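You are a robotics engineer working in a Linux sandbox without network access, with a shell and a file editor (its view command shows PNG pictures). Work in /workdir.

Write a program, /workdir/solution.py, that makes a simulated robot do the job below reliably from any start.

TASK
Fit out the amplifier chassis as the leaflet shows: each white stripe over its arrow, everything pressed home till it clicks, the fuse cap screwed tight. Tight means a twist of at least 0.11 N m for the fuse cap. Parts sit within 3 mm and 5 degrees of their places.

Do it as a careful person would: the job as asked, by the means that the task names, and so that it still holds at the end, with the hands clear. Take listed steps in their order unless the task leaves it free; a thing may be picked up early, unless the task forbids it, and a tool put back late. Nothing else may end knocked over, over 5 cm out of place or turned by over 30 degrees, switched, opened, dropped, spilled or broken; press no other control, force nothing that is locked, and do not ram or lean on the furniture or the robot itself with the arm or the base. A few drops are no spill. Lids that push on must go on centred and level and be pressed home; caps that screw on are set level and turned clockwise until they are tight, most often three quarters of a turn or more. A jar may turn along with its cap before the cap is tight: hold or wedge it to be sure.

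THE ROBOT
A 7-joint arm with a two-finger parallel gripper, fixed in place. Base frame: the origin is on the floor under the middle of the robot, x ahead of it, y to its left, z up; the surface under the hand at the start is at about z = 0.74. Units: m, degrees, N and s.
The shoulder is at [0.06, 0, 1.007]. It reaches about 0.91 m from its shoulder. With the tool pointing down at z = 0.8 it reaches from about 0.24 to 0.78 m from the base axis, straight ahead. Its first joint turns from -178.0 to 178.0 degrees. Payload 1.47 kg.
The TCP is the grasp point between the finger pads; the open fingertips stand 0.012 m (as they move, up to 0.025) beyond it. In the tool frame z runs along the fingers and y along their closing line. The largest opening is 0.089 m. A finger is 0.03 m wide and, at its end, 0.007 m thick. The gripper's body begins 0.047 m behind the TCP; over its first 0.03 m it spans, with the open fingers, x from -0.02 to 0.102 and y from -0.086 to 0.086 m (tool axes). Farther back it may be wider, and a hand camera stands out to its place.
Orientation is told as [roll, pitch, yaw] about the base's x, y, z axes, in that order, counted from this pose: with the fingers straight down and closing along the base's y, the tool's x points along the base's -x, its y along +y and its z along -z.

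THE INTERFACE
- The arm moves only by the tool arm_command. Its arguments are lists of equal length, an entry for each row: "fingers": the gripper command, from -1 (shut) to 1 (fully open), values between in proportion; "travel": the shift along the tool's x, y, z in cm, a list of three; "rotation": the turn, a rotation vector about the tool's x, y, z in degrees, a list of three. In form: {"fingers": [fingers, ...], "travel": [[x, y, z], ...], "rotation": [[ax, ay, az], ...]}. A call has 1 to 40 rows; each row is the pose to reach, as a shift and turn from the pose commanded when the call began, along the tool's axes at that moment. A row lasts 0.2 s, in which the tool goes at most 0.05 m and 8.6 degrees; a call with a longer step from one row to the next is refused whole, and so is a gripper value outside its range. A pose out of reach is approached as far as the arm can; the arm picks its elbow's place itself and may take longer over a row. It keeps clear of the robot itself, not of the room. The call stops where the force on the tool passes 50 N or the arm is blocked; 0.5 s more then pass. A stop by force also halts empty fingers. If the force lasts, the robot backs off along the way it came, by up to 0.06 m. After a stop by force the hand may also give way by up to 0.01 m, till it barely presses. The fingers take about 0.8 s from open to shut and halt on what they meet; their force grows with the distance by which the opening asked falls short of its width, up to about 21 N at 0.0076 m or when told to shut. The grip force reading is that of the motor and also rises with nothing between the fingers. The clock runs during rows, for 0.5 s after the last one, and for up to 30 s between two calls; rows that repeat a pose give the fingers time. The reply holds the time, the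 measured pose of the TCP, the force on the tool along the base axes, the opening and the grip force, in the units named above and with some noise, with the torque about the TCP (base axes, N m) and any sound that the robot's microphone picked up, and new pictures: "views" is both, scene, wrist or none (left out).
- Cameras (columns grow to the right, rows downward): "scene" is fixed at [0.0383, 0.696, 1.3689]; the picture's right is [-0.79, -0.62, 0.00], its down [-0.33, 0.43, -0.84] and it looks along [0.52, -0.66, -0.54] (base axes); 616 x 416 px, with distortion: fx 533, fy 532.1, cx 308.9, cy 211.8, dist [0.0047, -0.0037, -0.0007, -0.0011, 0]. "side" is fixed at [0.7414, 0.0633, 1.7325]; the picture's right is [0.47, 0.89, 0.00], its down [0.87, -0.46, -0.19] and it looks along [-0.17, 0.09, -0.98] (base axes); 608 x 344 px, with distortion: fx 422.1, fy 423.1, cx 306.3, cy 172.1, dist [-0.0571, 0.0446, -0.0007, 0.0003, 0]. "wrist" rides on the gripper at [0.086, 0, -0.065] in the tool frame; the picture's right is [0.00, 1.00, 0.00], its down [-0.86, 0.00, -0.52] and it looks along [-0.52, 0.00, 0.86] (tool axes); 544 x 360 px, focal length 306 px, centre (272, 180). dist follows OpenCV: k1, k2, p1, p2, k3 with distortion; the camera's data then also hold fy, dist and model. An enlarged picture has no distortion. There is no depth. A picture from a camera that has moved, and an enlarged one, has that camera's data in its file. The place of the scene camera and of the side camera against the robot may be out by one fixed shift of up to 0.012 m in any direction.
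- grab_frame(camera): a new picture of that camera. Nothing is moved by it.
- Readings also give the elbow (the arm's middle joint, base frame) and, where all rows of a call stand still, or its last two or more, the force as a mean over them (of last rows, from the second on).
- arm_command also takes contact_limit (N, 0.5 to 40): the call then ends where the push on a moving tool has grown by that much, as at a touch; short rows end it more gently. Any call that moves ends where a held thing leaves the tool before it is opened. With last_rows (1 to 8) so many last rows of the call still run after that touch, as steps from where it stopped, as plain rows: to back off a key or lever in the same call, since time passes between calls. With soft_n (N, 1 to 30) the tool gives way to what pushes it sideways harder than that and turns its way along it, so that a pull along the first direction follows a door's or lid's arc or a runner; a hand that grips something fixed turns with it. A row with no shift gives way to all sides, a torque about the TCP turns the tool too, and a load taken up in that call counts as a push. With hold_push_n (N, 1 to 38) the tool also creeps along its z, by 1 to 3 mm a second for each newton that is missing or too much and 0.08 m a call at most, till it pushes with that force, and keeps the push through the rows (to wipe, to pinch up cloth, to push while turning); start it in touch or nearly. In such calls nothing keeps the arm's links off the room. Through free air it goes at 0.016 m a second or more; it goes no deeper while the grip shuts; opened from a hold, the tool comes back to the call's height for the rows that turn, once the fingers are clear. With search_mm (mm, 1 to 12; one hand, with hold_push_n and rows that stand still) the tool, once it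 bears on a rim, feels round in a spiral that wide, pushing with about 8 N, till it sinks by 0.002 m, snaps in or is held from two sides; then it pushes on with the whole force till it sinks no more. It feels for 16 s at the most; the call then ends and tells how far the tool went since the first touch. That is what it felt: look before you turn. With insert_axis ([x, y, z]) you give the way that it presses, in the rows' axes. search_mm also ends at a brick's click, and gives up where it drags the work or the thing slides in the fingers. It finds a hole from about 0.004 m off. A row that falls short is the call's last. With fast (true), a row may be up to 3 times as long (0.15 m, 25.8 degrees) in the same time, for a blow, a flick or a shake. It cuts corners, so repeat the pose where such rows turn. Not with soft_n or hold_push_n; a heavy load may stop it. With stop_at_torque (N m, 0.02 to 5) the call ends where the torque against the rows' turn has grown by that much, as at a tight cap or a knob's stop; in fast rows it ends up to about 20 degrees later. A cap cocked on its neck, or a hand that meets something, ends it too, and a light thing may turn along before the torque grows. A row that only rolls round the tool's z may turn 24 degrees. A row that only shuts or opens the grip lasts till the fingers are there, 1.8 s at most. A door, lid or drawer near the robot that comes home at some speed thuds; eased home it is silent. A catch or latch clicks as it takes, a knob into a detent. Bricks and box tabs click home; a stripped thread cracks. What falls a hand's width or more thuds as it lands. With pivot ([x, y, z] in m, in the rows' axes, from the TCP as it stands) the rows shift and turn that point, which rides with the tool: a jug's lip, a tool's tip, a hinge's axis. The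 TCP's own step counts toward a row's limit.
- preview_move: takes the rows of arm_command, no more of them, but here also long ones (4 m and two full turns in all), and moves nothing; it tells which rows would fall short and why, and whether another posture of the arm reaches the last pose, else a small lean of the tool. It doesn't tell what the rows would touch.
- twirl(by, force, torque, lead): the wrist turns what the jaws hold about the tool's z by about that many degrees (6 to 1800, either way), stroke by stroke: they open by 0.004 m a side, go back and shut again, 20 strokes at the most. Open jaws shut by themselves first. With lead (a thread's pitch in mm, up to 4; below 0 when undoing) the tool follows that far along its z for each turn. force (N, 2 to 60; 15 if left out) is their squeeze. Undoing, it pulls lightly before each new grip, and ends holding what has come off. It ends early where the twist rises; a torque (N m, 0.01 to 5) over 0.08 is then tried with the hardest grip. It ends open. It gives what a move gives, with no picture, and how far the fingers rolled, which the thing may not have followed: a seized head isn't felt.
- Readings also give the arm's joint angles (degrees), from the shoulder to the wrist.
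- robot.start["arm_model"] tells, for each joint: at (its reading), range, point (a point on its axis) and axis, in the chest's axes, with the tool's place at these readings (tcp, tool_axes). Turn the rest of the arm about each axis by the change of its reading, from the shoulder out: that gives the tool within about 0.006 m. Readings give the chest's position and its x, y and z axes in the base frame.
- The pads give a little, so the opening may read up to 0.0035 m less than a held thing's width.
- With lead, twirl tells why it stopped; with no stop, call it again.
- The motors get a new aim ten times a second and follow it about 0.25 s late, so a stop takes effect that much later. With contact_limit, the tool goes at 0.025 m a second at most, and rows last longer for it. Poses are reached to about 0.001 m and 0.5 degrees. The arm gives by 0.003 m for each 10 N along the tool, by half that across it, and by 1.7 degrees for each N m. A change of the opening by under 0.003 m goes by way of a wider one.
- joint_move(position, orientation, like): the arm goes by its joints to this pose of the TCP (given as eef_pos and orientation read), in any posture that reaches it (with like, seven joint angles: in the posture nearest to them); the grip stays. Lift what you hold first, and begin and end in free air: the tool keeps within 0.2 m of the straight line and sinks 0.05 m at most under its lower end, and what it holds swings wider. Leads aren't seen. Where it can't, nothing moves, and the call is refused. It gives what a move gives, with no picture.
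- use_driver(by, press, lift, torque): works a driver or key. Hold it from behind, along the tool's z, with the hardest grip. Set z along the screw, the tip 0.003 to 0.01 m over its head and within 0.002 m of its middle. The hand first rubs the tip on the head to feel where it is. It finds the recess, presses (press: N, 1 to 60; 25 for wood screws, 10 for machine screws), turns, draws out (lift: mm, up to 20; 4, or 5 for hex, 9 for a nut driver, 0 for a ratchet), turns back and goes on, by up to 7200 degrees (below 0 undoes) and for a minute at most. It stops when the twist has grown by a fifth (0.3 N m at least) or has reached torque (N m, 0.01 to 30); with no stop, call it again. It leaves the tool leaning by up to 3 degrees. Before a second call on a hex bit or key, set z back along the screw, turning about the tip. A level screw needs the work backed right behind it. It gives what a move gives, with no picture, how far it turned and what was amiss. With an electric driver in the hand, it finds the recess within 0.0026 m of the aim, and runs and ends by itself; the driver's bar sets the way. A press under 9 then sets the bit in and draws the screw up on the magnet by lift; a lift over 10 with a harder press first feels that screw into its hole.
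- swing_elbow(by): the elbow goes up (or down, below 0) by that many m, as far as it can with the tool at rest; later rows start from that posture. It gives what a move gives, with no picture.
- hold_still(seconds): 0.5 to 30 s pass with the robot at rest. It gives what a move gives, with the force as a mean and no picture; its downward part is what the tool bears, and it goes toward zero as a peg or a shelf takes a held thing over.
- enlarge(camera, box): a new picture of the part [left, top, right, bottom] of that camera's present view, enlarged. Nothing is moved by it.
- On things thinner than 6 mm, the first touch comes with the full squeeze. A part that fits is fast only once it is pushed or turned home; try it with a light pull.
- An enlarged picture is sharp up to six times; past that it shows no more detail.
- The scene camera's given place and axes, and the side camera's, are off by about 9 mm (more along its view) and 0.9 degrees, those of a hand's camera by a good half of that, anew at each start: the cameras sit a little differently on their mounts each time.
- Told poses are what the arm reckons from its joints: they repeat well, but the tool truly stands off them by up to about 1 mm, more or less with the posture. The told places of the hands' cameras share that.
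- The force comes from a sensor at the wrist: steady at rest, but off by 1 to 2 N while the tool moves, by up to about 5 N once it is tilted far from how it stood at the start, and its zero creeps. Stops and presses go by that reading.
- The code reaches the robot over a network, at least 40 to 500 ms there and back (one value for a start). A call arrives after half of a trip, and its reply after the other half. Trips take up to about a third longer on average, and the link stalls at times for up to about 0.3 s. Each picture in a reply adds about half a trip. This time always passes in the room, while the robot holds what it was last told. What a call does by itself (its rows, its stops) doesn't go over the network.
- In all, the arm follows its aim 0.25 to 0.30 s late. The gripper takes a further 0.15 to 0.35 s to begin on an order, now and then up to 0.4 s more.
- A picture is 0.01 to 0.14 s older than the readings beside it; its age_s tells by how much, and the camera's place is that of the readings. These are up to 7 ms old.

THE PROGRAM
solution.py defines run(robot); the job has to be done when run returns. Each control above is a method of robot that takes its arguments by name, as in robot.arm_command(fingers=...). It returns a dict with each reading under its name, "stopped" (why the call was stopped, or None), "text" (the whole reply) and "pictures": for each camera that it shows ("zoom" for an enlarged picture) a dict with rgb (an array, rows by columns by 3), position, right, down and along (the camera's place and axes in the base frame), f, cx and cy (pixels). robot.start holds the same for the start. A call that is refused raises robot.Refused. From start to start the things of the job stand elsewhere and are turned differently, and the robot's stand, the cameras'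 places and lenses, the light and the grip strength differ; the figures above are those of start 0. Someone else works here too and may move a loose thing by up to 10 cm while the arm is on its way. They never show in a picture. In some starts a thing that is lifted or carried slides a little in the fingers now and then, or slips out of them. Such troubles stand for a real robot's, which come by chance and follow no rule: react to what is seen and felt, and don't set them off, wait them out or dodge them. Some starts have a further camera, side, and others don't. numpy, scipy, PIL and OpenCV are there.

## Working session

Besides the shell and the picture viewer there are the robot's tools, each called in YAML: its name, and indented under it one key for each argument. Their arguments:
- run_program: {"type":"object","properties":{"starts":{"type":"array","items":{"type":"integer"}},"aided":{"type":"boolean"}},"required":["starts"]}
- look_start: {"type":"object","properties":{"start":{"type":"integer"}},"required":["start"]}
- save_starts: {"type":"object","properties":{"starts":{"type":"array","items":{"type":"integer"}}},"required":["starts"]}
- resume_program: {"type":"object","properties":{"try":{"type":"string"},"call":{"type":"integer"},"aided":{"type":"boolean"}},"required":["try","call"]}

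Start 0 reads:
clock: 0.0
eef_pos: [0.3964, 0.055, 1.0486]
orientation: [0.0, 0.0, 0.0]
contact_force: [0.0, 0.0, 0.0]
wrist_torque: [0.0, 0.0, 0.0]
width: 0.0888
grip_force: 0.0
joint angles: [81.3, -50.0, -48.2, 126.5, -34.9, 91.6, -135.5]
elbow: [0.0679, -0.205, 1.2222]
chest position: [-0.0, 0.0, 1.0071]
chest axes: [[1.0, 0.0004, 0.0], [-0.0004, 1.0, 0.0], [0.0, 0.0, 1.0]]
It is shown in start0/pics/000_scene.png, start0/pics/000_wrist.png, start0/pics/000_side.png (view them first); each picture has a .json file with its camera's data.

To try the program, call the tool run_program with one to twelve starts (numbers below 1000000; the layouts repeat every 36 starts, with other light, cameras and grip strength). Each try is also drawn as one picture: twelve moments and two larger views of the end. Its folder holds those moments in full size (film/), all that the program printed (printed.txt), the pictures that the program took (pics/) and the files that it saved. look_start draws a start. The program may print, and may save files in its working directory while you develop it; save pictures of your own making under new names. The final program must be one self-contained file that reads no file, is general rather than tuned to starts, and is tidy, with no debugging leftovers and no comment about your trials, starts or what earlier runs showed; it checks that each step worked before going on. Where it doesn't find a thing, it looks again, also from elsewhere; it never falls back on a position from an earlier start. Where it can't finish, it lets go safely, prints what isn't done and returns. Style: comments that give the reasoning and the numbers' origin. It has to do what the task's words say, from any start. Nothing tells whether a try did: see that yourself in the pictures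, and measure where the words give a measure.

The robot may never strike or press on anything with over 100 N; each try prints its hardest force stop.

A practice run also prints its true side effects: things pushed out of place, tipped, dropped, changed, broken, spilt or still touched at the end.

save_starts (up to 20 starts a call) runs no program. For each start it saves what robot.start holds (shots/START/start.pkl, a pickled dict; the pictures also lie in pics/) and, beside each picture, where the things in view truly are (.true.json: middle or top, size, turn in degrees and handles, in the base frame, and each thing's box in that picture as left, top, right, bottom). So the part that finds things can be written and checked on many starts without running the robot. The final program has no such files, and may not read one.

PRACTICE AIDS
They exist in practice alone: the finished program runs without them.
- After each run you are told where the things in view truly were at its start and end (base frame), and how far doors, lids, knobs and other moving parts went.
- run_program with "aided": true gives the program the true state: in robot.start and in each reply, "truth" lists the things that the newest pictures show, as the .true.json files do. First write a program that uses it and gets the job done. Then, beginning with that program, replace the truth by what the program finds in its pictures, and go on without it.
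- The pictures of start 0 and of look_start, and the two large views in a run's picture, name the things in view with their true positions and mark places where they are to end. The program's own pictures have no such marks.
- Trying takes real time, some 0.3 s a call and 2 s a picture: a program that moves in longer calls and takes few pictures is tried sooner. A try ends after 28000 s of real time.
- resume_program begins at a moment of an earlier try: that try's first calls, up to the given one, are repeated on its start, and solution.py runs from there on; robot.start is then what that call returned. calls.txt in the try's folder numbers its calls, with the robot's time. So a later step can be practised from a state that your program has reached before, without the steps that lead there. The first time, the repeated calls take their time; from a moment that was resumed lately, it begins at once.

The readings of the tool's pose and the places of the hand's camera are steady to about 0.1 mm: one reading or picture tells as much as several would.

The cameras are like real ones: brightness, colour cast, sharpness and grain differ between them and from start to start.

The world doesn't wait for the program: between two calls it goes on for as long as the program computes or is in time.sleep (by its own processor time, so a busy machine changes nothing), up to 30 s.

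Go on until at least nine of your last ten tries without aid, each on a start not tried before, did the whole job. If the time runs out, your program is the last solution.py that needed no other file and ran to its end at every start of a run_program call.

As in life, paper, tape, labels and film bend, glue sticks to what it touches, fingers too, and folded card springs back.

```bash
cd /workdir; ls -laR . | head -50; cat start0/pics/*.json; nproc; free -g; python3 -c "import cv2, numpy, scipy; print(cv2.__version__, numpy.__version__, scipy.__version__)"
```

```text
.:
total 16
drwxr-xr-x  4 agent agent 4096 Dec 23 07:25 .
drwxr-xr-x 22 root  root  4096 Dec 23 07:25 ..
drwxr-xr-x  2 agent agent 4096 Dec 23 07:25 pics
drwxr-xr-x  3 agent agent 4096 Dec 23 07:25 start0

./pics:
total 8
drwxr-xr-x 2 agent agent 4096 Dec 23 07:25 .
drwxr-xr-x 4 agent agent 4096 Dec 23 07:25 ..

./start0:
total 12
drwxr-xr-x 3 agent agent 4096 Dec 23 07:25 .
drwxr-xr-x 4 agent agent 4096 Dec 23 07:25 ..
drwxr-xr-x 2 agent agent 4096 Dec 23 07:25 pics

./start0/pics:
total 1032
drwxr-xr-x 2 agent agent   4096 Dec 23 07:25 .
drwxr-xr-x 3 agent agent   4096 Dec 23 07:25 ..
-rw-r--r-- 1 agent agent    275 Jan  1  1970 000_scene.json
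-rw-r--r-- 1 agent agent 396535 Jan  1  1970 000_scene.png
-rw-r--r-- 1 agent agent    274 Jan  1  1970 000_side.json
-rw-r--r-- 1 agent agent 326541 Jan  1  1970 000_side.png
-rw-r--r-- 1 agent agent    197 Jan  1  1970 000_wrist.json
-rw-r--r-- 1 agent agent 309312 Jan  1  1970 000_wrist.png
{"position": [0.0383, 0.696, 1.3689], "right": [-0.7877, -0.616, 0.0], "down": [-0.3343, 0.4274, -0.84], "along": [0.5175, -0.6616, -0.5426], "f": 533.0, "cx": 308.9, "cy": 211.8, "fy": 532.1, "dist": [0.0047, -0.0037, -0.0007, -0.0011, 0], "model": "radial", "age_s": 0.043}{"position": [0.7414, 0.0633, 1.7325], "right": [0.4656, 0.885, 0.0], "down": [0.8682, -0.4568, -0.1939], "along": [-0.1716, 0.0903, -0.981], "f": 422.1, "cx": 306.3, "cy": 172.1, "fy": 423.1, "dist": [-0.0571, 0.0446, -0.0007, 0.0003, 0], "model": "radial", "age_s": 0.023}{"position": [0.3103, 0.0557, 1.1124], "right": [-0.0002, 1.0, -0.0014], "down": [0.8564, 0.0008, 0.5164], "along": [0.5164, -0.0012, -0.8564], "f": 306.5, "cx": 272.0, "cy": 180.0, "age_s": 0.044}2
               total        used        free      shared  buff/cache   available
Mem:               3           0           3           0           0           3
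Swap:              0           0           0
4.12.0 2.3.5 1.16.1
```

View /workdir/start0/pics/000_scene.png

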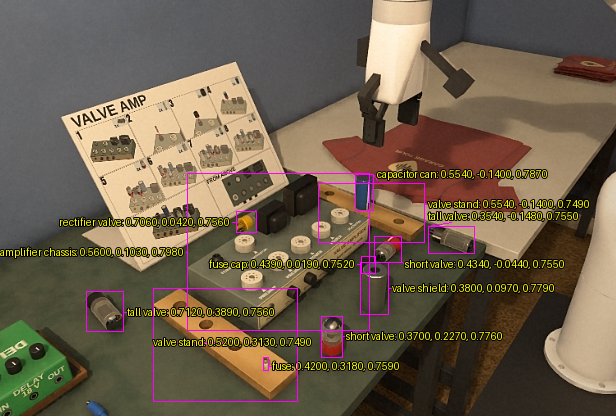

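View /workdir/start0/pics/000_wrist.png

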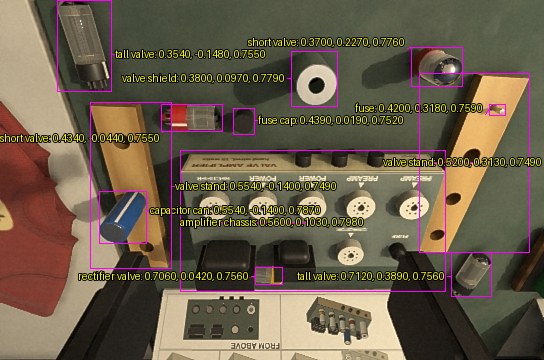

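View /workdir/start0/pics/000_side.png

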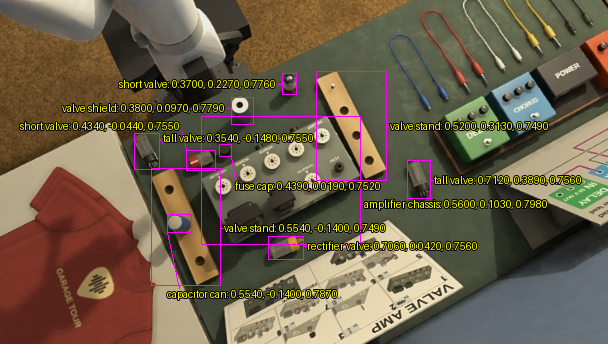

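save_starts:
  starts: [0,1,2,3,4,5,6,7,8,9,10,11,12,13,14,15,16,17,18,19]

```text
shots/0: start.pkl, pics/000_scene.true.json, pics/000_wrist.true.json, pics/000_side.true.json
shots/1: start.pkl, pics/000_scene.true.json, pics/000_wrist.true.json, pics/000_side.true.json
shots/2: start.pkl, pics/000_scene.true.json, pics/000_wrist.true.json, pics/000_side.true.json
shots/3: start.pkl, pics/000_scene.true.json, pics/000_wrist.true.json, pics/000_side.true.json
shots/4: start.pkl, pics/000_scene.true.json, pics/000_wrist.true.json, pics/000_side.true.json
shots/5: start.pkl, pics/000_scene.true.json, pics/000_wrist.true.json, pics/000_side.true.json
shots/6: start.pkl, pics/000_scene.true.json, pics/000_wrist.true.json, pics/000_side.true.json
shots/7: start.pkl, pics/000_scene.true.json, pics/000_wrist.true.json, pics/000_side.true.json
shots/8: start.pkl, pics/000_scene.true.json, pics/000_wrist.true.json, pics/000_side.true.json
shots/9: start.pkl, pics/000_scene.true.json, pics/000_wrist.true.json, pics/000_side.true.json
shots/10: start.pkl, pics/000_scene.true.json, pics/000_wrist.true.json, pics/000_side.true.json
shots/11: start.pkl, pics/000_scene.true.json, pics/000_wrist.true.json, pics/000_side.true.json
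shots/12: start.pkl, pics/000_scene.true.json, pics/000_wrist.true.json, pics/000_side.true.json
shots/13: start.pkl, pics/000_scene.true.json, pics/000_wrist.true.json, pics/000_side.true.json
shots/14: start.pkl, pics/000_scene.true.json, pics/000_wrist.true.json, pics/000_side.true.json
shots/15: start.pkl, pics/000_scene.true.json, pics/000_wrist.true.json, pics/000_side.true.json
shots/16: start.pkl, pics/000_scene.true.json, pics/000_wrist.true.json, pics/000_side.true.json
shots/17: start.pkl, pics/000_scene.true.json, pics/000_wrist.true.json, pics/000_side.true.json
shots/18: start.pkl, pics/000_scene.true.json, pics/000_wrist.true.json, pics/000_side.true.json
shots/19: start.pkl, pics/000_scene.true.json, pics/000_wrist.true.json, pics/000_side.true.json
```

save_starts:
  starts: [20,21,22,23,24,25,26,27,28,29,30,31,32,33,34,35]

```text
shots/20: start.pkl, pics/000_scene.true.json, pics/000_wrist.true.json, pics/000_side.true.json
shots/21: start.pkl, pics/000_scene.true.json, pics/000_wrist.true.json, pics/000_side.true.json
shots/22: start.pkl, pics/000_scene.true.json, pics/000_wrist.true.json, pics/000_side.true.json
shots/23: start.pkl, pics/000_scene.true.json, pics/000_wrist.true.json, pics/000_side.true.json
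shots/24: start.pkl, pics/000_scene.true.json, pics/000_wrist.true.json, pics/000_side.true.json
shots/25: start.pkl, pics/000_scene.true.json, pics/000_wrist.true.json, pics/000_side.true.json
shots/26: start.pkl, pics/000_scene.true.json, pics/000_wrist.true.json, pics/000_side.true.json
shots/27: start.pkl, pics/000_scene.true.json, pics/000_wrist.true.json, pics/000_side.true.json
shots/28: start.pkl, pics/000_scene.true.json, pics/000_wrist.true.json, pics/000_side.true.json
shots/29: start.pkl, pics/000_scene.true.json, pics/000_wrist.true.json, pics/000_side.true.json
shots/30: start.pkl, pics/000_scene.true.json, pics/000_wrist.true.json, pics/000_side.true.json
shots/31: start.pkl, pics/000_scene.true.json, pics/000_wrist.true.json, pics/000_side.true.json
shots/32: start.pkl, pics/000_scene.true.json, pics/000_wrist.true.json, pics/000_side.true.json
shots/33: start.pkl, pics/000_scene.true.json, pics/000_wrist.true.json, pics/000_side.true.json
shots/34: start.pkl, pics/000_scene.true.json, pics/000_wrist.true.json, pics/000_side.true.json
shots/35: start.pkl, pics/000_scene.true.json, pics/000_wrist.true.json, pics/000_side.true.json
```

```bash
cd /workdir; ls shots/0/pics; cat shots/0/pics/000_wrist.true.json; echo; python3 -c "
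import pickle
d=pickle.load(open('shots/0/start.pkl','rb'))
for k,v in d.items():
    if k!='pictures': print(k, v)
for k,v in d['pictures'].items():
    print(k, {a:(b if a!='rgb' else b.shape) for a,b in v.items()})
"
```

```text
000_scene.json
000_scene.png
000_scene.true.json
000_side.json
000_side.png
000_side.true.json
000_wrist.json
000_wrist.png
000_wrist.true.json
{"time_s": 0.0, "things": [{"name": "amplifier chassis", "centre": [0.56, 0.103, 0.798], "size": [0.32, 0.174, 0.116], "yaw": -90.0, "tilt": 0, "foot_top_z": [0.74, 0.856], "box": [180, 150, 445, 291]}, {"name": "fuse", "centre": [0.42, 0.318, 0.759], "size": [0.006, 0.006, 0.032], "yaw": 87.0, "tilt": 0, "foot_top_z": [0.743, 0.775], "box": [489, 104, 505, 115]}, {"name": "short valve", "centre": [0.434, -0.044, 0.755], "size": [0.032, 0.032, 0.071], "yaw": -2.0, "tilt": 93, "foot_top_z": [0.735, 0.776], "box": [161, 104, 222, 131]}, {"name": "short valve", "centre": [0.37, 0.227, 0.776], "size": [0.032, 0.032, 0.071], "yaw": 93.0, "tilt": 0, "foot_top_z": [0.74, 0.811], "box": [411, 47, 462, 86]}, {"name": "tall valve", "centre": [0.712, 0.389, 0.756], "size": [0.032, 0.032, 0.093], "yaw": -100.0, "tilt": 91, "foot_top_z": [0.739, 0.772], "box": [451, 252, 491, 296]}, {"name": "tall valve", "centre": [0.354, -0.148, 0.755], "size": [0.032, 0.032, 0.093], "yaw": 87.0, "tilt": 91, "foot_top_z": [0.736, 0.775], "box": [57, 0, 111, 91]}, {"name": "rectifier valve", "centre": [0.706, 0.042, 0.756], "size": [0.032, 0.032, 0.083], "yaw": -5.0, "tilt": 91, "foot_top_z": [0.738, 0.773], "box": [255, 267, 282, 284]}, {"name": "capacitor can", "centre": [0.554, -0.14, 0.787], "size": [0.034, 0.034, 0.084], "yaw": -114.0, "tilt": 0, "foot_top_z": [0.744, 0.829], "box": [99, 191, 146, 243]}, {"name": "valve shield",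 "centre": [0.38, 0.097, 0.779], "size": [0.04, 0.04, 0.078], "yaw": 4.0, "tilt": 0, "foot_top_z": [0.74, 0.818], "box": [291, 51, 337, 106]}, {"name": "fuse cap", "centre": [0.439, 0.019, 0.752], "size": [0.025, 0.024, 0.025], "yaw": -149.0, "tilt": 0, "foot_top_z": [0.74, 0.765], "box": [233, 108, 254, 134]}, {"name": "valve stand", "centre": [0.554, -0.14, 0.749], "size": [0.054, 0.27, 0.018], "yaw": -92.0, "tilt": 0, "foot_top_z": [0.74, 0.758], "box": [90, 102, 171, 268]}, {"name": "valve stand", "centre": [0.52, 0.313, 0.749], "size": [0.054, 0.27, 0.018], "yaw": -93.0, "tilt": 0, "foot_top_z": [0.74, 0.758], "box": [419, 73, 529, 252]}]}
stopped None
text clock: 0.0
eef_pos: [0.3964, 0.055, 1.0486]
orientation: [0.0, 0.0, 0.0]
contact_force: [0.0, 0.0, 0.0]
wrist_torque: [0.0, 0.0, 0.0]
width: 0.0888
grip_force: 0.0
joint angles: [81.3, -50.0, -48.2, 126.5, -34.9, 91.6, -135.5]
elbow: [0.0679, -0.205, 1.2222]
chest position: [-0.0, 0.0, 1.0071]
chest axes: [[1.0, 0.0004, 0.0], [-0.0004, 1.0, 0.0], [0.0, 0.0, 1.0]]
clock 0.0
eef_pos [0.3964, 0.055, 1.0486]
orientation [0.0, 0.0, 0.0]
contact_force [0.0, 0.0, 0.0]
wrist_torque [0.0, 0.0, 0.0]
width 0.0888
grip_force 0.0
joint angles [81.3, -50.0, -48.2, 126.5, -34.9, 91.6, -135.5]
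elbow [0.0679, -0.205, 1.2222]
chest position [-0.0, 0.0, 1.0071]
chest axes [[1.0, 0.0004, 0.0], [-0.0004, 1.0, 0.0], [0.0, 0.0, 1.0]]
arm_model {'at': [81.34, -49.97, -48.23, 126.49, -34.86, 91.6, -135.5], 'range': [[-175.0, 175.0], [-116.0, 118.0], [-175.0, 175.0], [-3.0, 181.0], [-175.0, 175.0], [-95.0, 178.0], [-175.0, 175.0]], 'point': [[0.06, 0.0, 0.0], [0.06, 0.0, 0.0], [0.0262, -0.2218, 0.1884], [0.0683, -0.2055, 0.2152], [0.3423, 0.0016, 0.2883], [0.3423, 0.0016, 0.2883], [0.3966, 0.0548, 0.1913]], 'axis': [[0.0, 0.0, 1.0], [-0.9886, 0.1506, 0.0], [-0.1153, -0.757, 0.6431], [-0.5864, 0.5745, 0.5711], [0.7132, 0.7004, 0.0277], [-0.7007, 0.7135, -0.0004], [0.0001, -0.0004, -1.0]], 'slides': [False, False, False, False, False, False, False], 'tcp': [0.3966, 0.0548, 0.0415], 'tool_axes': [[-1.0, 0.0002, -0.0001], [0.0002, 1.0, -0.0004], [0.0001, -0.0004, -1.0]]}
scene {'position': array([0.0383, 0.696 , 1.3689]), 'right': array([-0.7877, -0.616 ,  0.    ]), 'down': array([-0.3343,  0.4274, -0.84  ]), 'along': array([ 0.5175, -0.6616, -0.5426]), 'f': 533.0, 'cx': 308.9, 'cy': 211.8, 'fy': 532.1, 'dist': array([ 0.0047, -0.0037, -0.0007, -0.0011,  0.    ]), 'model': 'radial', 'age_s': 0.043, 'rgb': (416, 616, 3)}
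wrist {'position': array([0.3103, 0.0557, 1.1124]), 'right': array([-2.0e-04,  1.0e+00, -1.4e-03]), 'down': array([8.564e-01, 8.000e-04, 5.164e-01]), 'along': array([ 0.5164, -0.0012, -0.8564]), 'f': 306.5, 'cx': 272.0, 'cy': 180.0, 'age_s': 0.044, 'rgb': (360, 544, 3)}
side {'position': array([0.7414, 0.0633, 1.7325]), 'right': array([0.4656, 0.885 , 0.    ]), 'down': array([ 0.8682, -0.4568, -0.1939]), 'along': array([-0.1716,  0.0903, -0.981 ]), 'f': 422.1, 'cx': 306.3, 'cy': 172.1, 'fy': 423.1, 'dist': array([-0.0571,  0.0446, -0.0007,  0.0003,  0.    ]), 'model': 'radial', 'age_s': 0.023, 'rgb': (344, 608, 3)}
```

```bash
cd /workdir; mkdir -p tmp; cat > tools_montage.py <<'E'
import sys, cv2, numpy as np
def montage(files, cols, out, scale=1.0, labels=None):
    ims=[cv2.imread(f) if isinstance(f,str) else f for f in files]
    h=max(i.shape[0] for i in ims); w=max(i.shape[1] for i in ims)
    rows=(len(ims)+cols-1)//cols
    M=np.zeros((rows*h,cols*w,3),np.uint8)
    for k,i in enumerate(ims):
        r,c=divmod(k,cols); M[r*h:r*h+i.shape[0],c*w:c*w+i.shape[1]]=i
        if labels: cv2.putText(M,str(labels[k]),(c*w+5,r*h+20),0,0.7,(0,255,255),2)
    if scale!=1: M=cv2.resize(M,None,fx=scale,fy=scale,interpolation=cv2.INTER_AREA if scale<1 else cv2.INTER_CUBIC)
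    cv2.imwrite(out,M)
E
python3 -c "
from tools_montage import *
montage([f'shots/{i}/pics/000_scene.png' for i in range(9)],3,'tmp/m_scene.png',labels=range(9))
montage([f'shots/{i}/pics/000_wrist.png' for i in range(9)],3,'tmp/m_wrist.png',labels=range(9))
montage([f'shots/{i}/pics/000_side.png' for i in range(9)],3,'tmp/m_side.png',labels=range(9))
"
python3 - <<'E'
import json,pickle
for i in range(36):
    T={}
    best=[]
    for c in ['scene','wrist','side']:
        t=json.load(open(f'/workdir/shots/{i}/pics/000_{c}.true.json'))['things']
        for x in t: T[(x['name'],tuple(x['centre']))]=x
    d=pickle.load(open(f'/workdir/shots/{i}/start.pkl','rb'))
    s=f"{i} n={len(T)} "
    for k,x in sorted(T.items()):
        nm=''.join(w[:2] for w in x['name'].split())
        s+=f"{nm}({x['centre'][0]:.2f},{x['centre'][1]:.2f}"+(f",{x['yaw']:.0f}" if nm in('amch','vast') else '')+(",L" if x['tilt']>20 else "")+(",s" if nm in ('shva','tava','reva','caca') and x['tilt']<20 and x['foot_top_z'][0]>0.742 else '')+") "
    print(s)
E
```

```text
0 n=12 amch(0.56,0.10,-90) caca(0.55,-0.14,s) fu(0.42,0.32) fuca(0.44,0.02) reva(0.71,0.04,L) shva(0.37,0.23) shva(0.43,-0.04,L) tava(0.35,-0.15,L) tava(0.71,0.39,L) vash(0.38,0.10) vast(0.52,0.31,-93) vast(0.55,-0.14,-92) Traceback (most recent call last):
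  File "<stdin>", line 12, in <module>
KeyError: 'tilt'
```

View /workdir/tmp/m_scene.png

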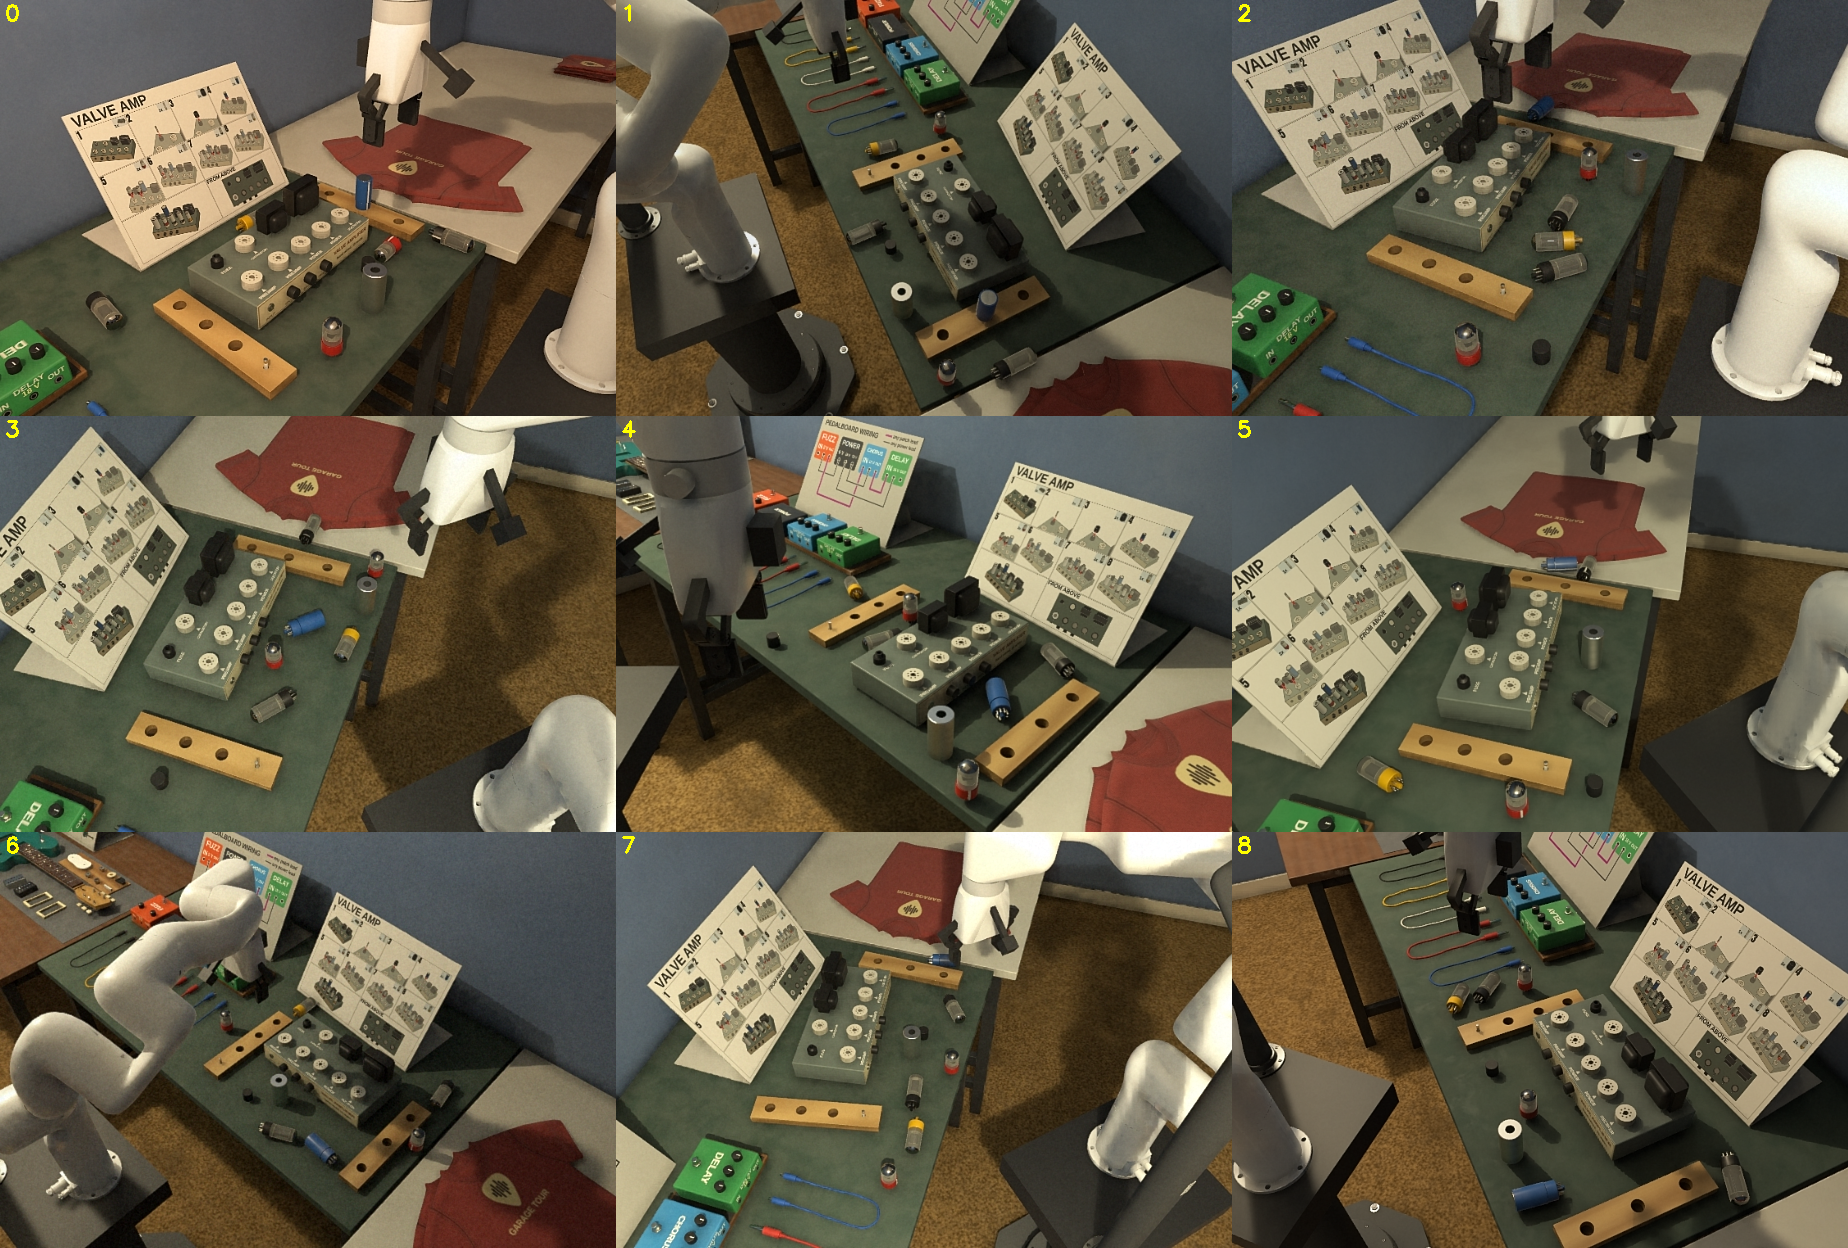

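```bash
cd /workdir; cat > truth.py <<'E'
import json,pickle,os
def things(i):
    T={}
    for c in ['scene','wrist','side']:
        f=f'/workdir/shots/{i}/pics/000_{c}.true.json'
        if not os.path.exists(f): continue
        for x in json.load(open(f))['things']:
            T[(x['name'],tuple(x.get('centre',x.get('top',[0,0,0]))))]=x
    return [T[k] for k in sorted(T)]
def start(i): return pickle.load(open(f'/workdir/shots/{i}/start.pkl','rb'))
E
python3 - <<'E'
from truth import *
for i in range(36):
    T=things(i)
    s=f"{i} n={len(T)} "
    for x in T:
        nm=''.join(w[:2] for w in x['name'].split())
        if nm not in ('amch','vast','shva','tava','reva','caca','fu','fuca','vash'):
            s+=f"[{x['name']}] "; continue
        s+=f"{nm}({x['centre'][0]:.2f},{x['centre'][1]:.2f}"+(f",{x['yaw']:.0f}" if nm in('amch','vast') else '')+(",L" if x['tilt']>20 else "")+(",s" if nm in ('shva','tava','reva','caca') and x['tilt']<20 and x['foot_top_z'][0]>0.742 else '')+") "
    print(s)
E
cat shots/1/pics/000_scene.true.json
```

```text
0 n=12 amch(0.56,0.10,-90) caca(0.55,-0.14,s) fu(0.42,0.32) fuca(0.44,0.02) reva(0.71,0.04,L) shva(0.37,0.23) shva(0.43,-0.04,L) tava(0.35,-0.15,L) tava(0.71,0.39,L) vash(0.38,0.10) vast(0.52,0.31,-93) vast(0.55,-0.14,-92) 
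1 n=16 amch(0.52,-0.14,-90) [blue power lead] [blue power plug] [blue power plug] caca(0.48,-0.34,s) fu(0.41,0.08) fuca(0.37,-0.13) reva(0.47,0.15,L) [red patch lead] [red patch plug] shva(0.36,-0.42) shva(0.63,0.15) tava(0.34,-0.07,L) tava(0.48,-0.45,L) vash(0.34,-0.26) vast(0.51,0.08,-90) 
2 n=13 amch(0.58,-0.18,-86) [blue power lead] [blue power plug] caca(0.61,-0.49,L) fu(0.42,0.05) fuca(0.33,0.12) reva(0.40,-0.09,L) shva(0.41,0.17) shva(0.42,-0.30) tava(0.36,-0.04,L) tava(0.41,-0.17,L) vash(0.33,-0.31) vast(0.52,0.04,-93) 
3 n=10 amch(0.60,0.30,-43) caca(0.53,0.16,L) fu(0.29,0.35) fuca(0.34,0.51) reva(0.45,0.10,L) shva(0.47,0.24) shva(0.59,-0.04) tava(0.39,0.28,L) tava(0.77,0.03,L) vash(0.53,0.02) 
4 n=10 amch(0.67,0.21,47) caca(0.75,0.10,L) fu(0.43,0.32) fuca(0.33,0.28) reva(0.47,0.49,L) shva(0.60,0.36) shva(0.68,-0.09) tava(0.55,0.28,L) tava(0.88,0.21,L) vash(0.65,-0.00) 
5 n=11 amch(0.45,0.31,-40) caca(0.66,0.08,L) fu(0.20,0.38) fuca(0.14,0.33) reva(0.31,0.60,L) shva(0.16,0.45) shva(0.64,0.34) tava(0.26,0.25,L) tava(0.61,0.03,L) vash(0.37,0.18) vast(0.58,0.11,-47) 
6 n=15 amch(0.62,-0.19,-91) [blue power lead] [blue power plug] [blue power plug] caca(0.44,-0.33,L) fu(0.46,0.03) fuca(0.44,-0.09) [leaflet] reva(0.75,0.02,L) shva(0.56,0.12) shva(0.60,-0.48) tava(0.41,-0.22,L) tava(0.76,-0.44,L) vash(0.48,-0.15) vast(0.56,0.03,-90) 
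7 n=10 amch(0.62,0.35,-37) caca(0.72,0.04,L) fuca(0.52,0.20) reva(0.28,0.35,L) shva(0.22,0.45) shva(0.40,0.20) tava(0.38,0.30,L) tava(0.55,0.10,L) vash(0.49,0.25) vast(0.73,0.13,-45) 
8 n=11 amch(0.53,0.36,-44) caca(0.51,0.09,L) fu(0.27,0.38) fuca(0.33,0.30) reva(0.19,0.45,L) shva(0.30,0.54) shva(0.43,0.24) tava(0.23,0.50,L) tava(0.79,0.23,L) vash(0.43,0.15) vast(0.34,0.45,-45) 
9 n=11 amch(0.47,0.33,-45) caca(0.47,0.13,L) fuca(0.25,0.30) reva(0.51,0.47,L) shva(0.34,0.17) shva(0.47,0.01) tava(0.31,0.24,L) tava(0.78,0.26,L) vash(0.39,0.10) vast(0.24,0.40,-46) vast(0.59,0.13,-45) 
10 n=13 amch(0.50,0.37,-46) caca(0.36,0.17,L) fu(0.20,0.38) fuca(0.31,0.36) [leaflet] reva(0.28,0.26,L) shva(0.20,0.54) shva(0.47,0.22) tava(0.28,0.60,L) tava(0.71,0.25,L) vash(0.46,0.13) vast(0.27,0.45,-45) vast(0.59,0.12,-47) 
11 n=10 amch(0.64,0.18,-47) caca(0.48,0.11,L) fu(0.34,0.22) fuca(0.49,0.00) reva(0.49,0.50,L) shva(0.41,0.40) shva(0.57,-0.09) tava(0.31,0.35,L) tava(0.88,0.10,L) vash(0.59,0.00) 
12 n=12 amch(0.53,0.06,-88) caca(0.30,0.11,L) fu(0.34,0.30) fuca(0.39,0.11) [leaflet] reva(0.32,0.39,L) shva(0.37,-0.07) shva(0.69,0.33) tava(0.33,0.21,L) tava(0.53,-0.18,s) vash(0.40,0.01) vast(0.44,-0.18,-91) 
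13 n=11 amch(0.52,-0.20,-94) caca(0.27,-0.49,L) fu(0.38,0.07) fuca(0.36,-0.05) reva(0.35,-0.13,L) shva(0.33,-0.01) shva(0.34,-0.22) tava(0.36,0.14,L) tava(0.52,-0.52,L) vash(0.35,-0.30) vast(0.44,-0.42,-96) 
14 n=11 amch(0.50,0.35,-44) caca(0.27,0.23,L) fu(0.21,0.39) fuca(0.42,0.19) reva(0.12,0.42,L) shva(0.25,0.56) shva(0.47,0.03) tava(0.24,0.32,L) tava(0.74,0.20,L) vash(0.46,0.15) vast(0.59,0.13,-45) 
15 n=14 amch(0.43,0.42,-46) [blue power lead] [blue power plug] [blue power plug] caca(0.31,0.22,L) fu(0.11,0.43) fuca(0.24,0.40) reva(0.08,0.55,L) shva(0.03,0.48) shva(0.40,0.24) tava(0.15,0.62,L) tava(0.66,0.32,L) vash(0.36,0.29) vast(0.19,0.50,-48) 
16 n=13 amch(0.56,0.18,-90) [blue power lead] [blue power plug] caca(0.74,-0.15,L) fu(0.46,0.39) fuca(0.44,0.30) reva(0.45,0.47,L) shva(0.70,0.08) shva(0.77,0.46) tava(0.72,-0.03,L) tava(0.72,0.18,L) vash(0.43,0.04) vast(0.56,0.39,-92) 
17 n=10 amch(0.39,0.40,-45) caca(0.43,0.05,L) fuca(0.23,0.26) reva(0.29,0.30,L) shva(0.16,0.43) shva(0.62,0.22) tava(0.51,0.46,L) tava(0.55,0.09,L) vash(0.33,0.21) vast(0.23,0.64,-58) 
18 n=16 amch(0.57,0.29,-42) [blue power lead] [blue power plug] [blue power plug] caca(0.48,0.18,L) fu(0.31,0.36) fuca(0.32,0.45) reva(0.41,0.56,L) [red patch lead] [red patch plug] shva(0.41,0.14) shva(0.56,0.08) tava(0.35,0.24,L) tava(0.81,0.20,L) vash(0.48,0.07) vast(0.39,0.42,-49) 
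19 n=12 amch(0.63,0.17,-83) caca(0.52,-0.13,L) fu(0.46,0.39) fuca(0.60,0.46) reva(0.47,0.16,L) shva(0.39,-0.11) shva(0.48,0.47) tava(0.44,0.01,L) tava(0.45,0.30,L) vash(0.40,0.08) vast(0.56,-0.07,-90) vast(0.56,0.39,-90) 
20 n=13 amch(0.47,0.41,-43) caca(0.73,0.29,L) fu(0.20,0.45) fuca(0.41,0.62) [leaflet] reva(0.20,0.59,L) shva(0.23,0.33) shva(0.45,0.19) tava(0.34,0.59,s) tava(0.68,0.38,L) vash(0.33,0.30) vast(0.27,0.52,-45) vast(0.59,0.20,-45) 
21 n=16 amch(0.24,-0.54,-130) [blue power lead] [blue power plug] [blue power plug] caca(0.01,-0.39,L) fu(0.28,-0.26) fuca(0.13,-0.28) reva(0.51,-0.37,L) [red patch lead] [red patch plug] shva(0.08,-0.32) shva(0.21,-0.29) tava(-0.10,-0.50,L) tava(0.09,-0.42,L) vash(0.17,-0.36) vast(0.35,-0.32,-133) 
22 n=13 amch(0.47,0.43,-47) caca(0.77,0.24,L) fu(0.23,0.49) fuca(0.26,0.64) [leaflet] reva(0.33,0.27,L) shva(0.17,0.40) shva(0.46,0.20) tava(0.26,0.36,L) tava(0.75,0.37,L) vash(0.41,0.15) vast(0.29,0.56,-38) vast(0.59,0.20,-45) 
23 n=11 amch(0.56,0.40,-46) caca(0.54,0.20,L) fu(0.27,0.45) fuca(0.31,0.60) reva(0.29,0.36,L) shva(0.36,0.29) shva(0.49,0.28) tava(0.17,0.51,L) tava(0.82,0.29,L) vash(0.41,0.21) vast(0.66,0.20,-45) 
24 n=15 amch(0.68,-0.20,-87) [blue power lead] [blue power plug] [blue power plug] caca(0.53,-0.29,L) fu(0.46,0.02) fuca(0.43,-0.36) reva(0.47,-0.23,L) [red patch lead] shva(0.43,-0.46) shva(0.78,0.06) tava(0.52,-0.17,L) tava(0.59,-0.47,L) vash(0.47,-0.31) vast(0.56,0.06,-71) 
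25 n=11 amch(0.65,0.30,142) caca(0.90,0.20,L) fu(0.37,0.34) fuca(0.59,0.61) reva(0.41,0.28,L) shva(0.47,0.15) shva(0.51,0.17) tava(0.36,0.45,L) tava(0.85,0.09,L) vash(0.61,0.11) vast(0.77,0.08,-47) 
26 n=11 amch(0.64,-0.03,-93) caca(0.44,-0.18,L) fu(0.46,0.18) fuca(0.42,-0.05) reva(0.47,0.07,L) shva(0.72,-0.27) shva(0.79,0.22) tava(0.38,0.17,L) tava(0.60,-0.22,L) vash(0.50,-0.01) vast(0.56,-0.28,-90) 
27 n=10 amch(0.64,0.23,-94) caca(0.47,0.12,L) fuca(0.39,-0.00) reva(0.49,0.34,L) shva(0.53,0.41,L) shva(0.72,0.02) tava(0.41,0.41,L) tava(0.72,-0.04,L) vash(0.38,0.13) vast(0.56,0.03,-90) 
28 n=11 amch(0.37,0.41,-83) caca(0.59,0.58,L) fu(0.22,0.36) fuca(0.13,0.50) reva(0.11,0.35,L) shva(0.14,0.57) shva(0.58,0.41) tava(0.35,0.63,L) tava(0.62,0.51,L) vash(0.59,0.34) vast(0.22,0.46,0) 
29 n=10 amch(0.32,-0.54,-136) caca(0.34,-0.69,L) fuca(0.25,-0.26) reva(0.26,-0.37,L) shva(0.04,-0.64) shva(0.51,-0.54) tava(0.12,-0.51,L) tava(0.34,-0.29,L) vash(-0.00,-0.55) vast(0.13,-0.66,-135) 
30 n=11 amch(0.51,-0.33,-89) caca(0.48,-0.62,L) fu(0.36,-0.12) fuca(0.30,-0.33) reva(0.39,-0.23,L) shva(0.38,-0.43) shva(0.64,-0.54) tava(0.35,-0.47,L) tava(0.43,-0.02,L) vash(0.31,-0.40) vast(0.42,-0.55,-89) 
31 n=14 amch(0.68,0.33,-45) [blue power lead] [blue power plug] [blue power plug] caca(0.59,0.18,L) fu(0.37,0.39) fuca(0.30,0.36) reva(0.44,0.29,L) shva(0.48,0.41) shva(0.65,0.14) tava(0.52,0.24,L) tava(0.80,0.39,L) vash(0.59,0.07) vast(0.44,0.47,-43) 
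32 n=11 amch(0.61,0.27,149) caca(0.55,0.01,L) fu(0.34,0.31) fuca(0.46,0.15) reva(0.36,0.45,L) shva(0.35,0.21) shva(0.67,0.01,s) tava(0.29,0.48,L) tava(0.54,0.08,L) vash(0.49,0.06) vast(0.74,0.07,-51) 
33 n=12 amch(0.56,0.26,-49) caca(0.52,-0.08,L) fu(0.28,0.29) fuca(0.51,0.11) reva(0.33,0.52,L) shva(0.46,0.08) shva(0.47,0.48) tava(0.29,0.17,L) tava(0.81,0.20,L) vash(0.41,0.15) vast(0.34,0.37,-38) vast(0.67,0.06,-40) 
34 n=14 amch(0.51,0.23,-47) [blue power plug] caca(0.70,-0.04,L) fu(0.25,0.30) fuca(0.49,0.02) [leaflet] reva(0.53,0.41,L) shva(0.31,0.23) shva(0.34,0.15) tava(0.43,0.51,L) tava(0.70,0.24,L) vash(0.40,0.08) vast(0.32,0.38,-41) vast(0.64,0.03,-45) 
35 n=11 amch(0.53,-0.18,-85) caca(0.69,-0.42,L) fu(0.41,0.03) fuca(0.68,-0.15) reva(0.49,0.13,L) shva(0.37,-0.17) shva(0.39,-0.04) tava(0.32,-0.40,L) tava(0.71,-0.04,L) vash(0.36,-0.25) vast(0.51,-0.42,-90) 
{"time_s": 0.0, "things": [{"name": "amplifier chassis", "centre": [0.517, -0.136, 0.798], "size": [0.32, 0.174, 0.116], "yaw": -90.0, "tilt": 0, "foot_top_z": [0.74, 0.856], "box": [277, 154, 413, 302]}, {"name": "fuse", "centre": [0.407, 0.081, 0.759], "size": [0.006, 0.006, 0.032], "yaw": 90.0, "tilt": 0, "foot_top_z": [0.743, 0.775]}, {"name": "short valve", "centre": [0.359, -0.419, 0.776], "size": [0.032, 0.032, 0.071], "yaw": 19.0, "tilt": 0, "foot_top_z": [0.74, 0.811], "box": [321, 359, 340, 386]}, {"name": "short valve", "centre": [0.627, 0.153, 0.776], "size": [0.032, 0.032, 0.071], "yaw": -107.0, "tilt": 0, "foot_top_z": [0.74, 0.811], "box": [318, 110, 330, 135]}, {"name": "tall valve", "centre": [0.342, -0.069, 0.756], "size": [0.032, 0.032, 0.093], "yaw": -87.0, "tilt": 91, "foot_top_z": [0.739, 0.772], "box": [229, 219, 271, 245]}, {"name": "tall valve", "centre": [0.478, -0.451, 0.755], "size":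 [0.032, 0.032, 0.093], "yaw": -91.0, "tilt": 91, "foot_top_z": [0.733, 0.777], "box": [374, 348, 421, 381]}, {"name": "rectifier valve", "centre": [0.466, 0.154, 0.756], "size": [0.032, 0.032, 0.083], "yaw": 84.0, "tilt": 91, "foot_top_z": [0.732, 0.779], "box": [249, 139, 282, 156]}, {"name": "capacitor can", "centre": [0.477, -0.345, 0.787], "size": [0.034, 0.034, 0.084], "yaw": -110.0, "tilt": 0, "foot_top_z": [0.744, 0.829], "box": [360, 289, 382, 322]}, {"name": "valve shield", "centre": [0.342, -0.264, 0.779], "size": [0.04, 0.04, 0.078], "yaw": -68.0, "tilt": 0, "foot_top_z": [0.74, 0.818], "box": [274, 282, 297, 320]}, {"name": "fuse cap", "centre": [0.374, -0.126, 0.752], "size": [0.025, 0.024, 0.025], "yaw": -119.0, "tilt": 0, "foot_top_z": [0.74, 0.765], "box": [269, 239, 281, 255]}, {"name": "valve stand", "centre": [0.507, 0.081, 0.749], "size": [0.054, 0.27, 0.018], "yaw": -90.0, "tilt": 0, "foot_top_z": [0.74, 0.758], "box": [236, 138, 347, 191]}, {"name": "blue power lead", "centre": [0.445, 0.281, 0.742], "corners": [[0.375, 0.301, 0.742], [0.375, 0.262, 0.742], [0.537, 0.255, 0.746], [0.537, 0.307, 0.746]], "top_z": 0.746, "box": [211, 105, 276, 136]}, {"name": "blue power plug", "centre": [0.558, 0.255, 0.746], "size": [0.012, 0.012, 0.046], "yaw": -90.0, "tilt": 90, "foot_top_z": [0.74, 0.752], "box": [275, 112, 292, 118]}, {"name": "blue power plug", "centre": [0.558, 0.307, 0.746], "size": [0.012, 0.012, 0.046], "yaw": -90.0, "tilt": 90, "foot_top_z": [0.74, 0.752], "box": [268, 100, 283, 107]}, {"name": "red patch lead", "centre": [0.427, 0.392, 0.743], "corners": [[0.354, 0.408, 0.742], [0.35, 0.373, 0.742], [0.519, 0.366, 0.747], [0.519, 0.418, 0.747]], "top_z": 0.747, "box": [191, 83, 255, 113]}, {"name": "red patch plug", "centre": [0.553, 0.366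, 0.747], "size": [0.014, 0.014, 0.072], "yaw": -90.0, "tilt": 90, "foot_top_z": [0.74, 0.754], "box": [254, 87, 279, 96]}]}
```

View /workdir/tmp/m_wrist.png

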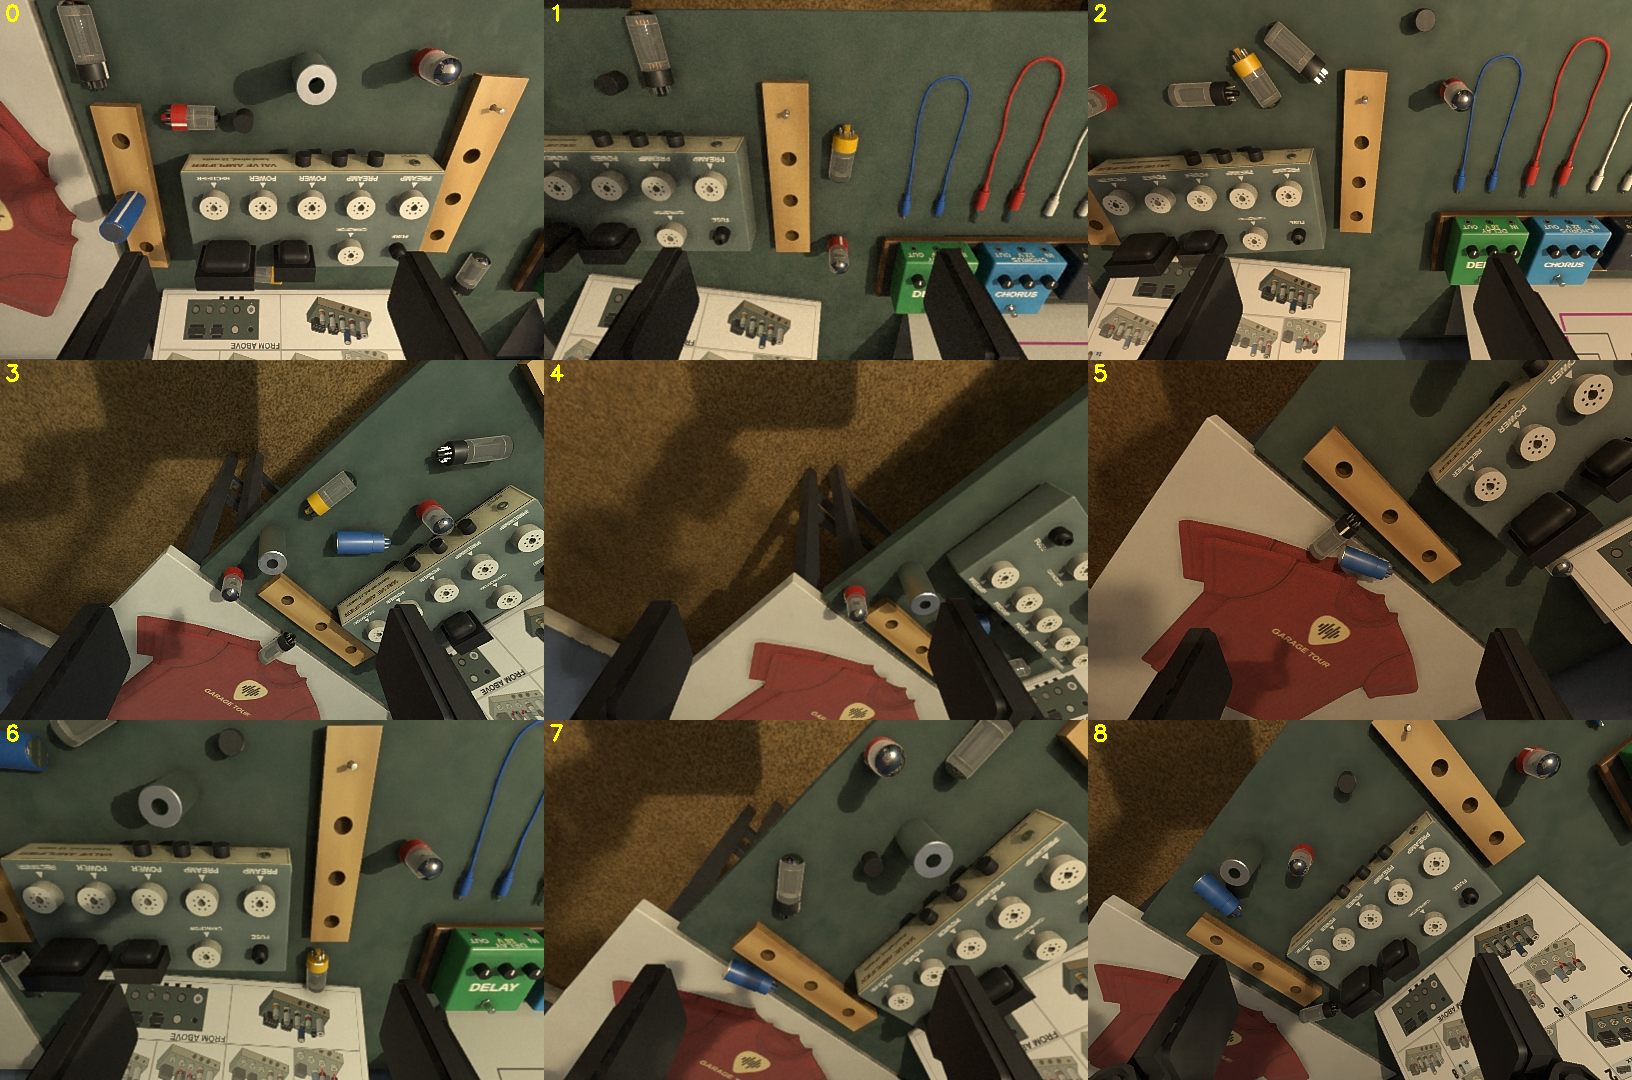

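```bash
cd /workdir; cat > solution.py <<'E'
import numpy as np, cv2
def save(n,p):
    cv2.imwrite(n+'.png', p['rgb'][:,:,::-1])
    print(n,{k:(v if k!='rgb' else v.shape) for k,v in p.items()})
def run(robot):
    r=robot.enlarge(camera='scene',box=[55,55,300,275]); print(r['text']); save('leaf_all',r['pictures']['zoom'])
    for k,b in enumerate([[70,100,170,170],[130,80,230,150],[180,60,280,130],[100,150,200,220],[160,115,260,185],[190,145,290,215],[130,185,230,255]]):
        r=robot.enlarge(camera='scene',box=b); save('leaf%d'%k,r['pictures']['zoom'])
    r=robot.enlarge(camera='wrist',box=[170,280,290,360]); save('above',r['pictures']['zoom'])
    r=robot.enlarge(camera='wrist',box=[170,140,450,300]); save('chassis',r['pictures']['zoom'])
    r=robot.enlarge(camera='wrist',box=[150,80,270,160]); save('short',r['pictures']['zoom'])
    r=robot.enlarge(camera='wrist',box=[330,170,430,270]); save('sock',r['pictures']['zoom'])
    r=robot.grab_frame(camera='wrist'); print(r.keys(), r['text'])
    print(robot.start.keys(), [a for a in dir(robot)])
    print(robot.start.get('truth'))
E
```

```text
(no output)
```

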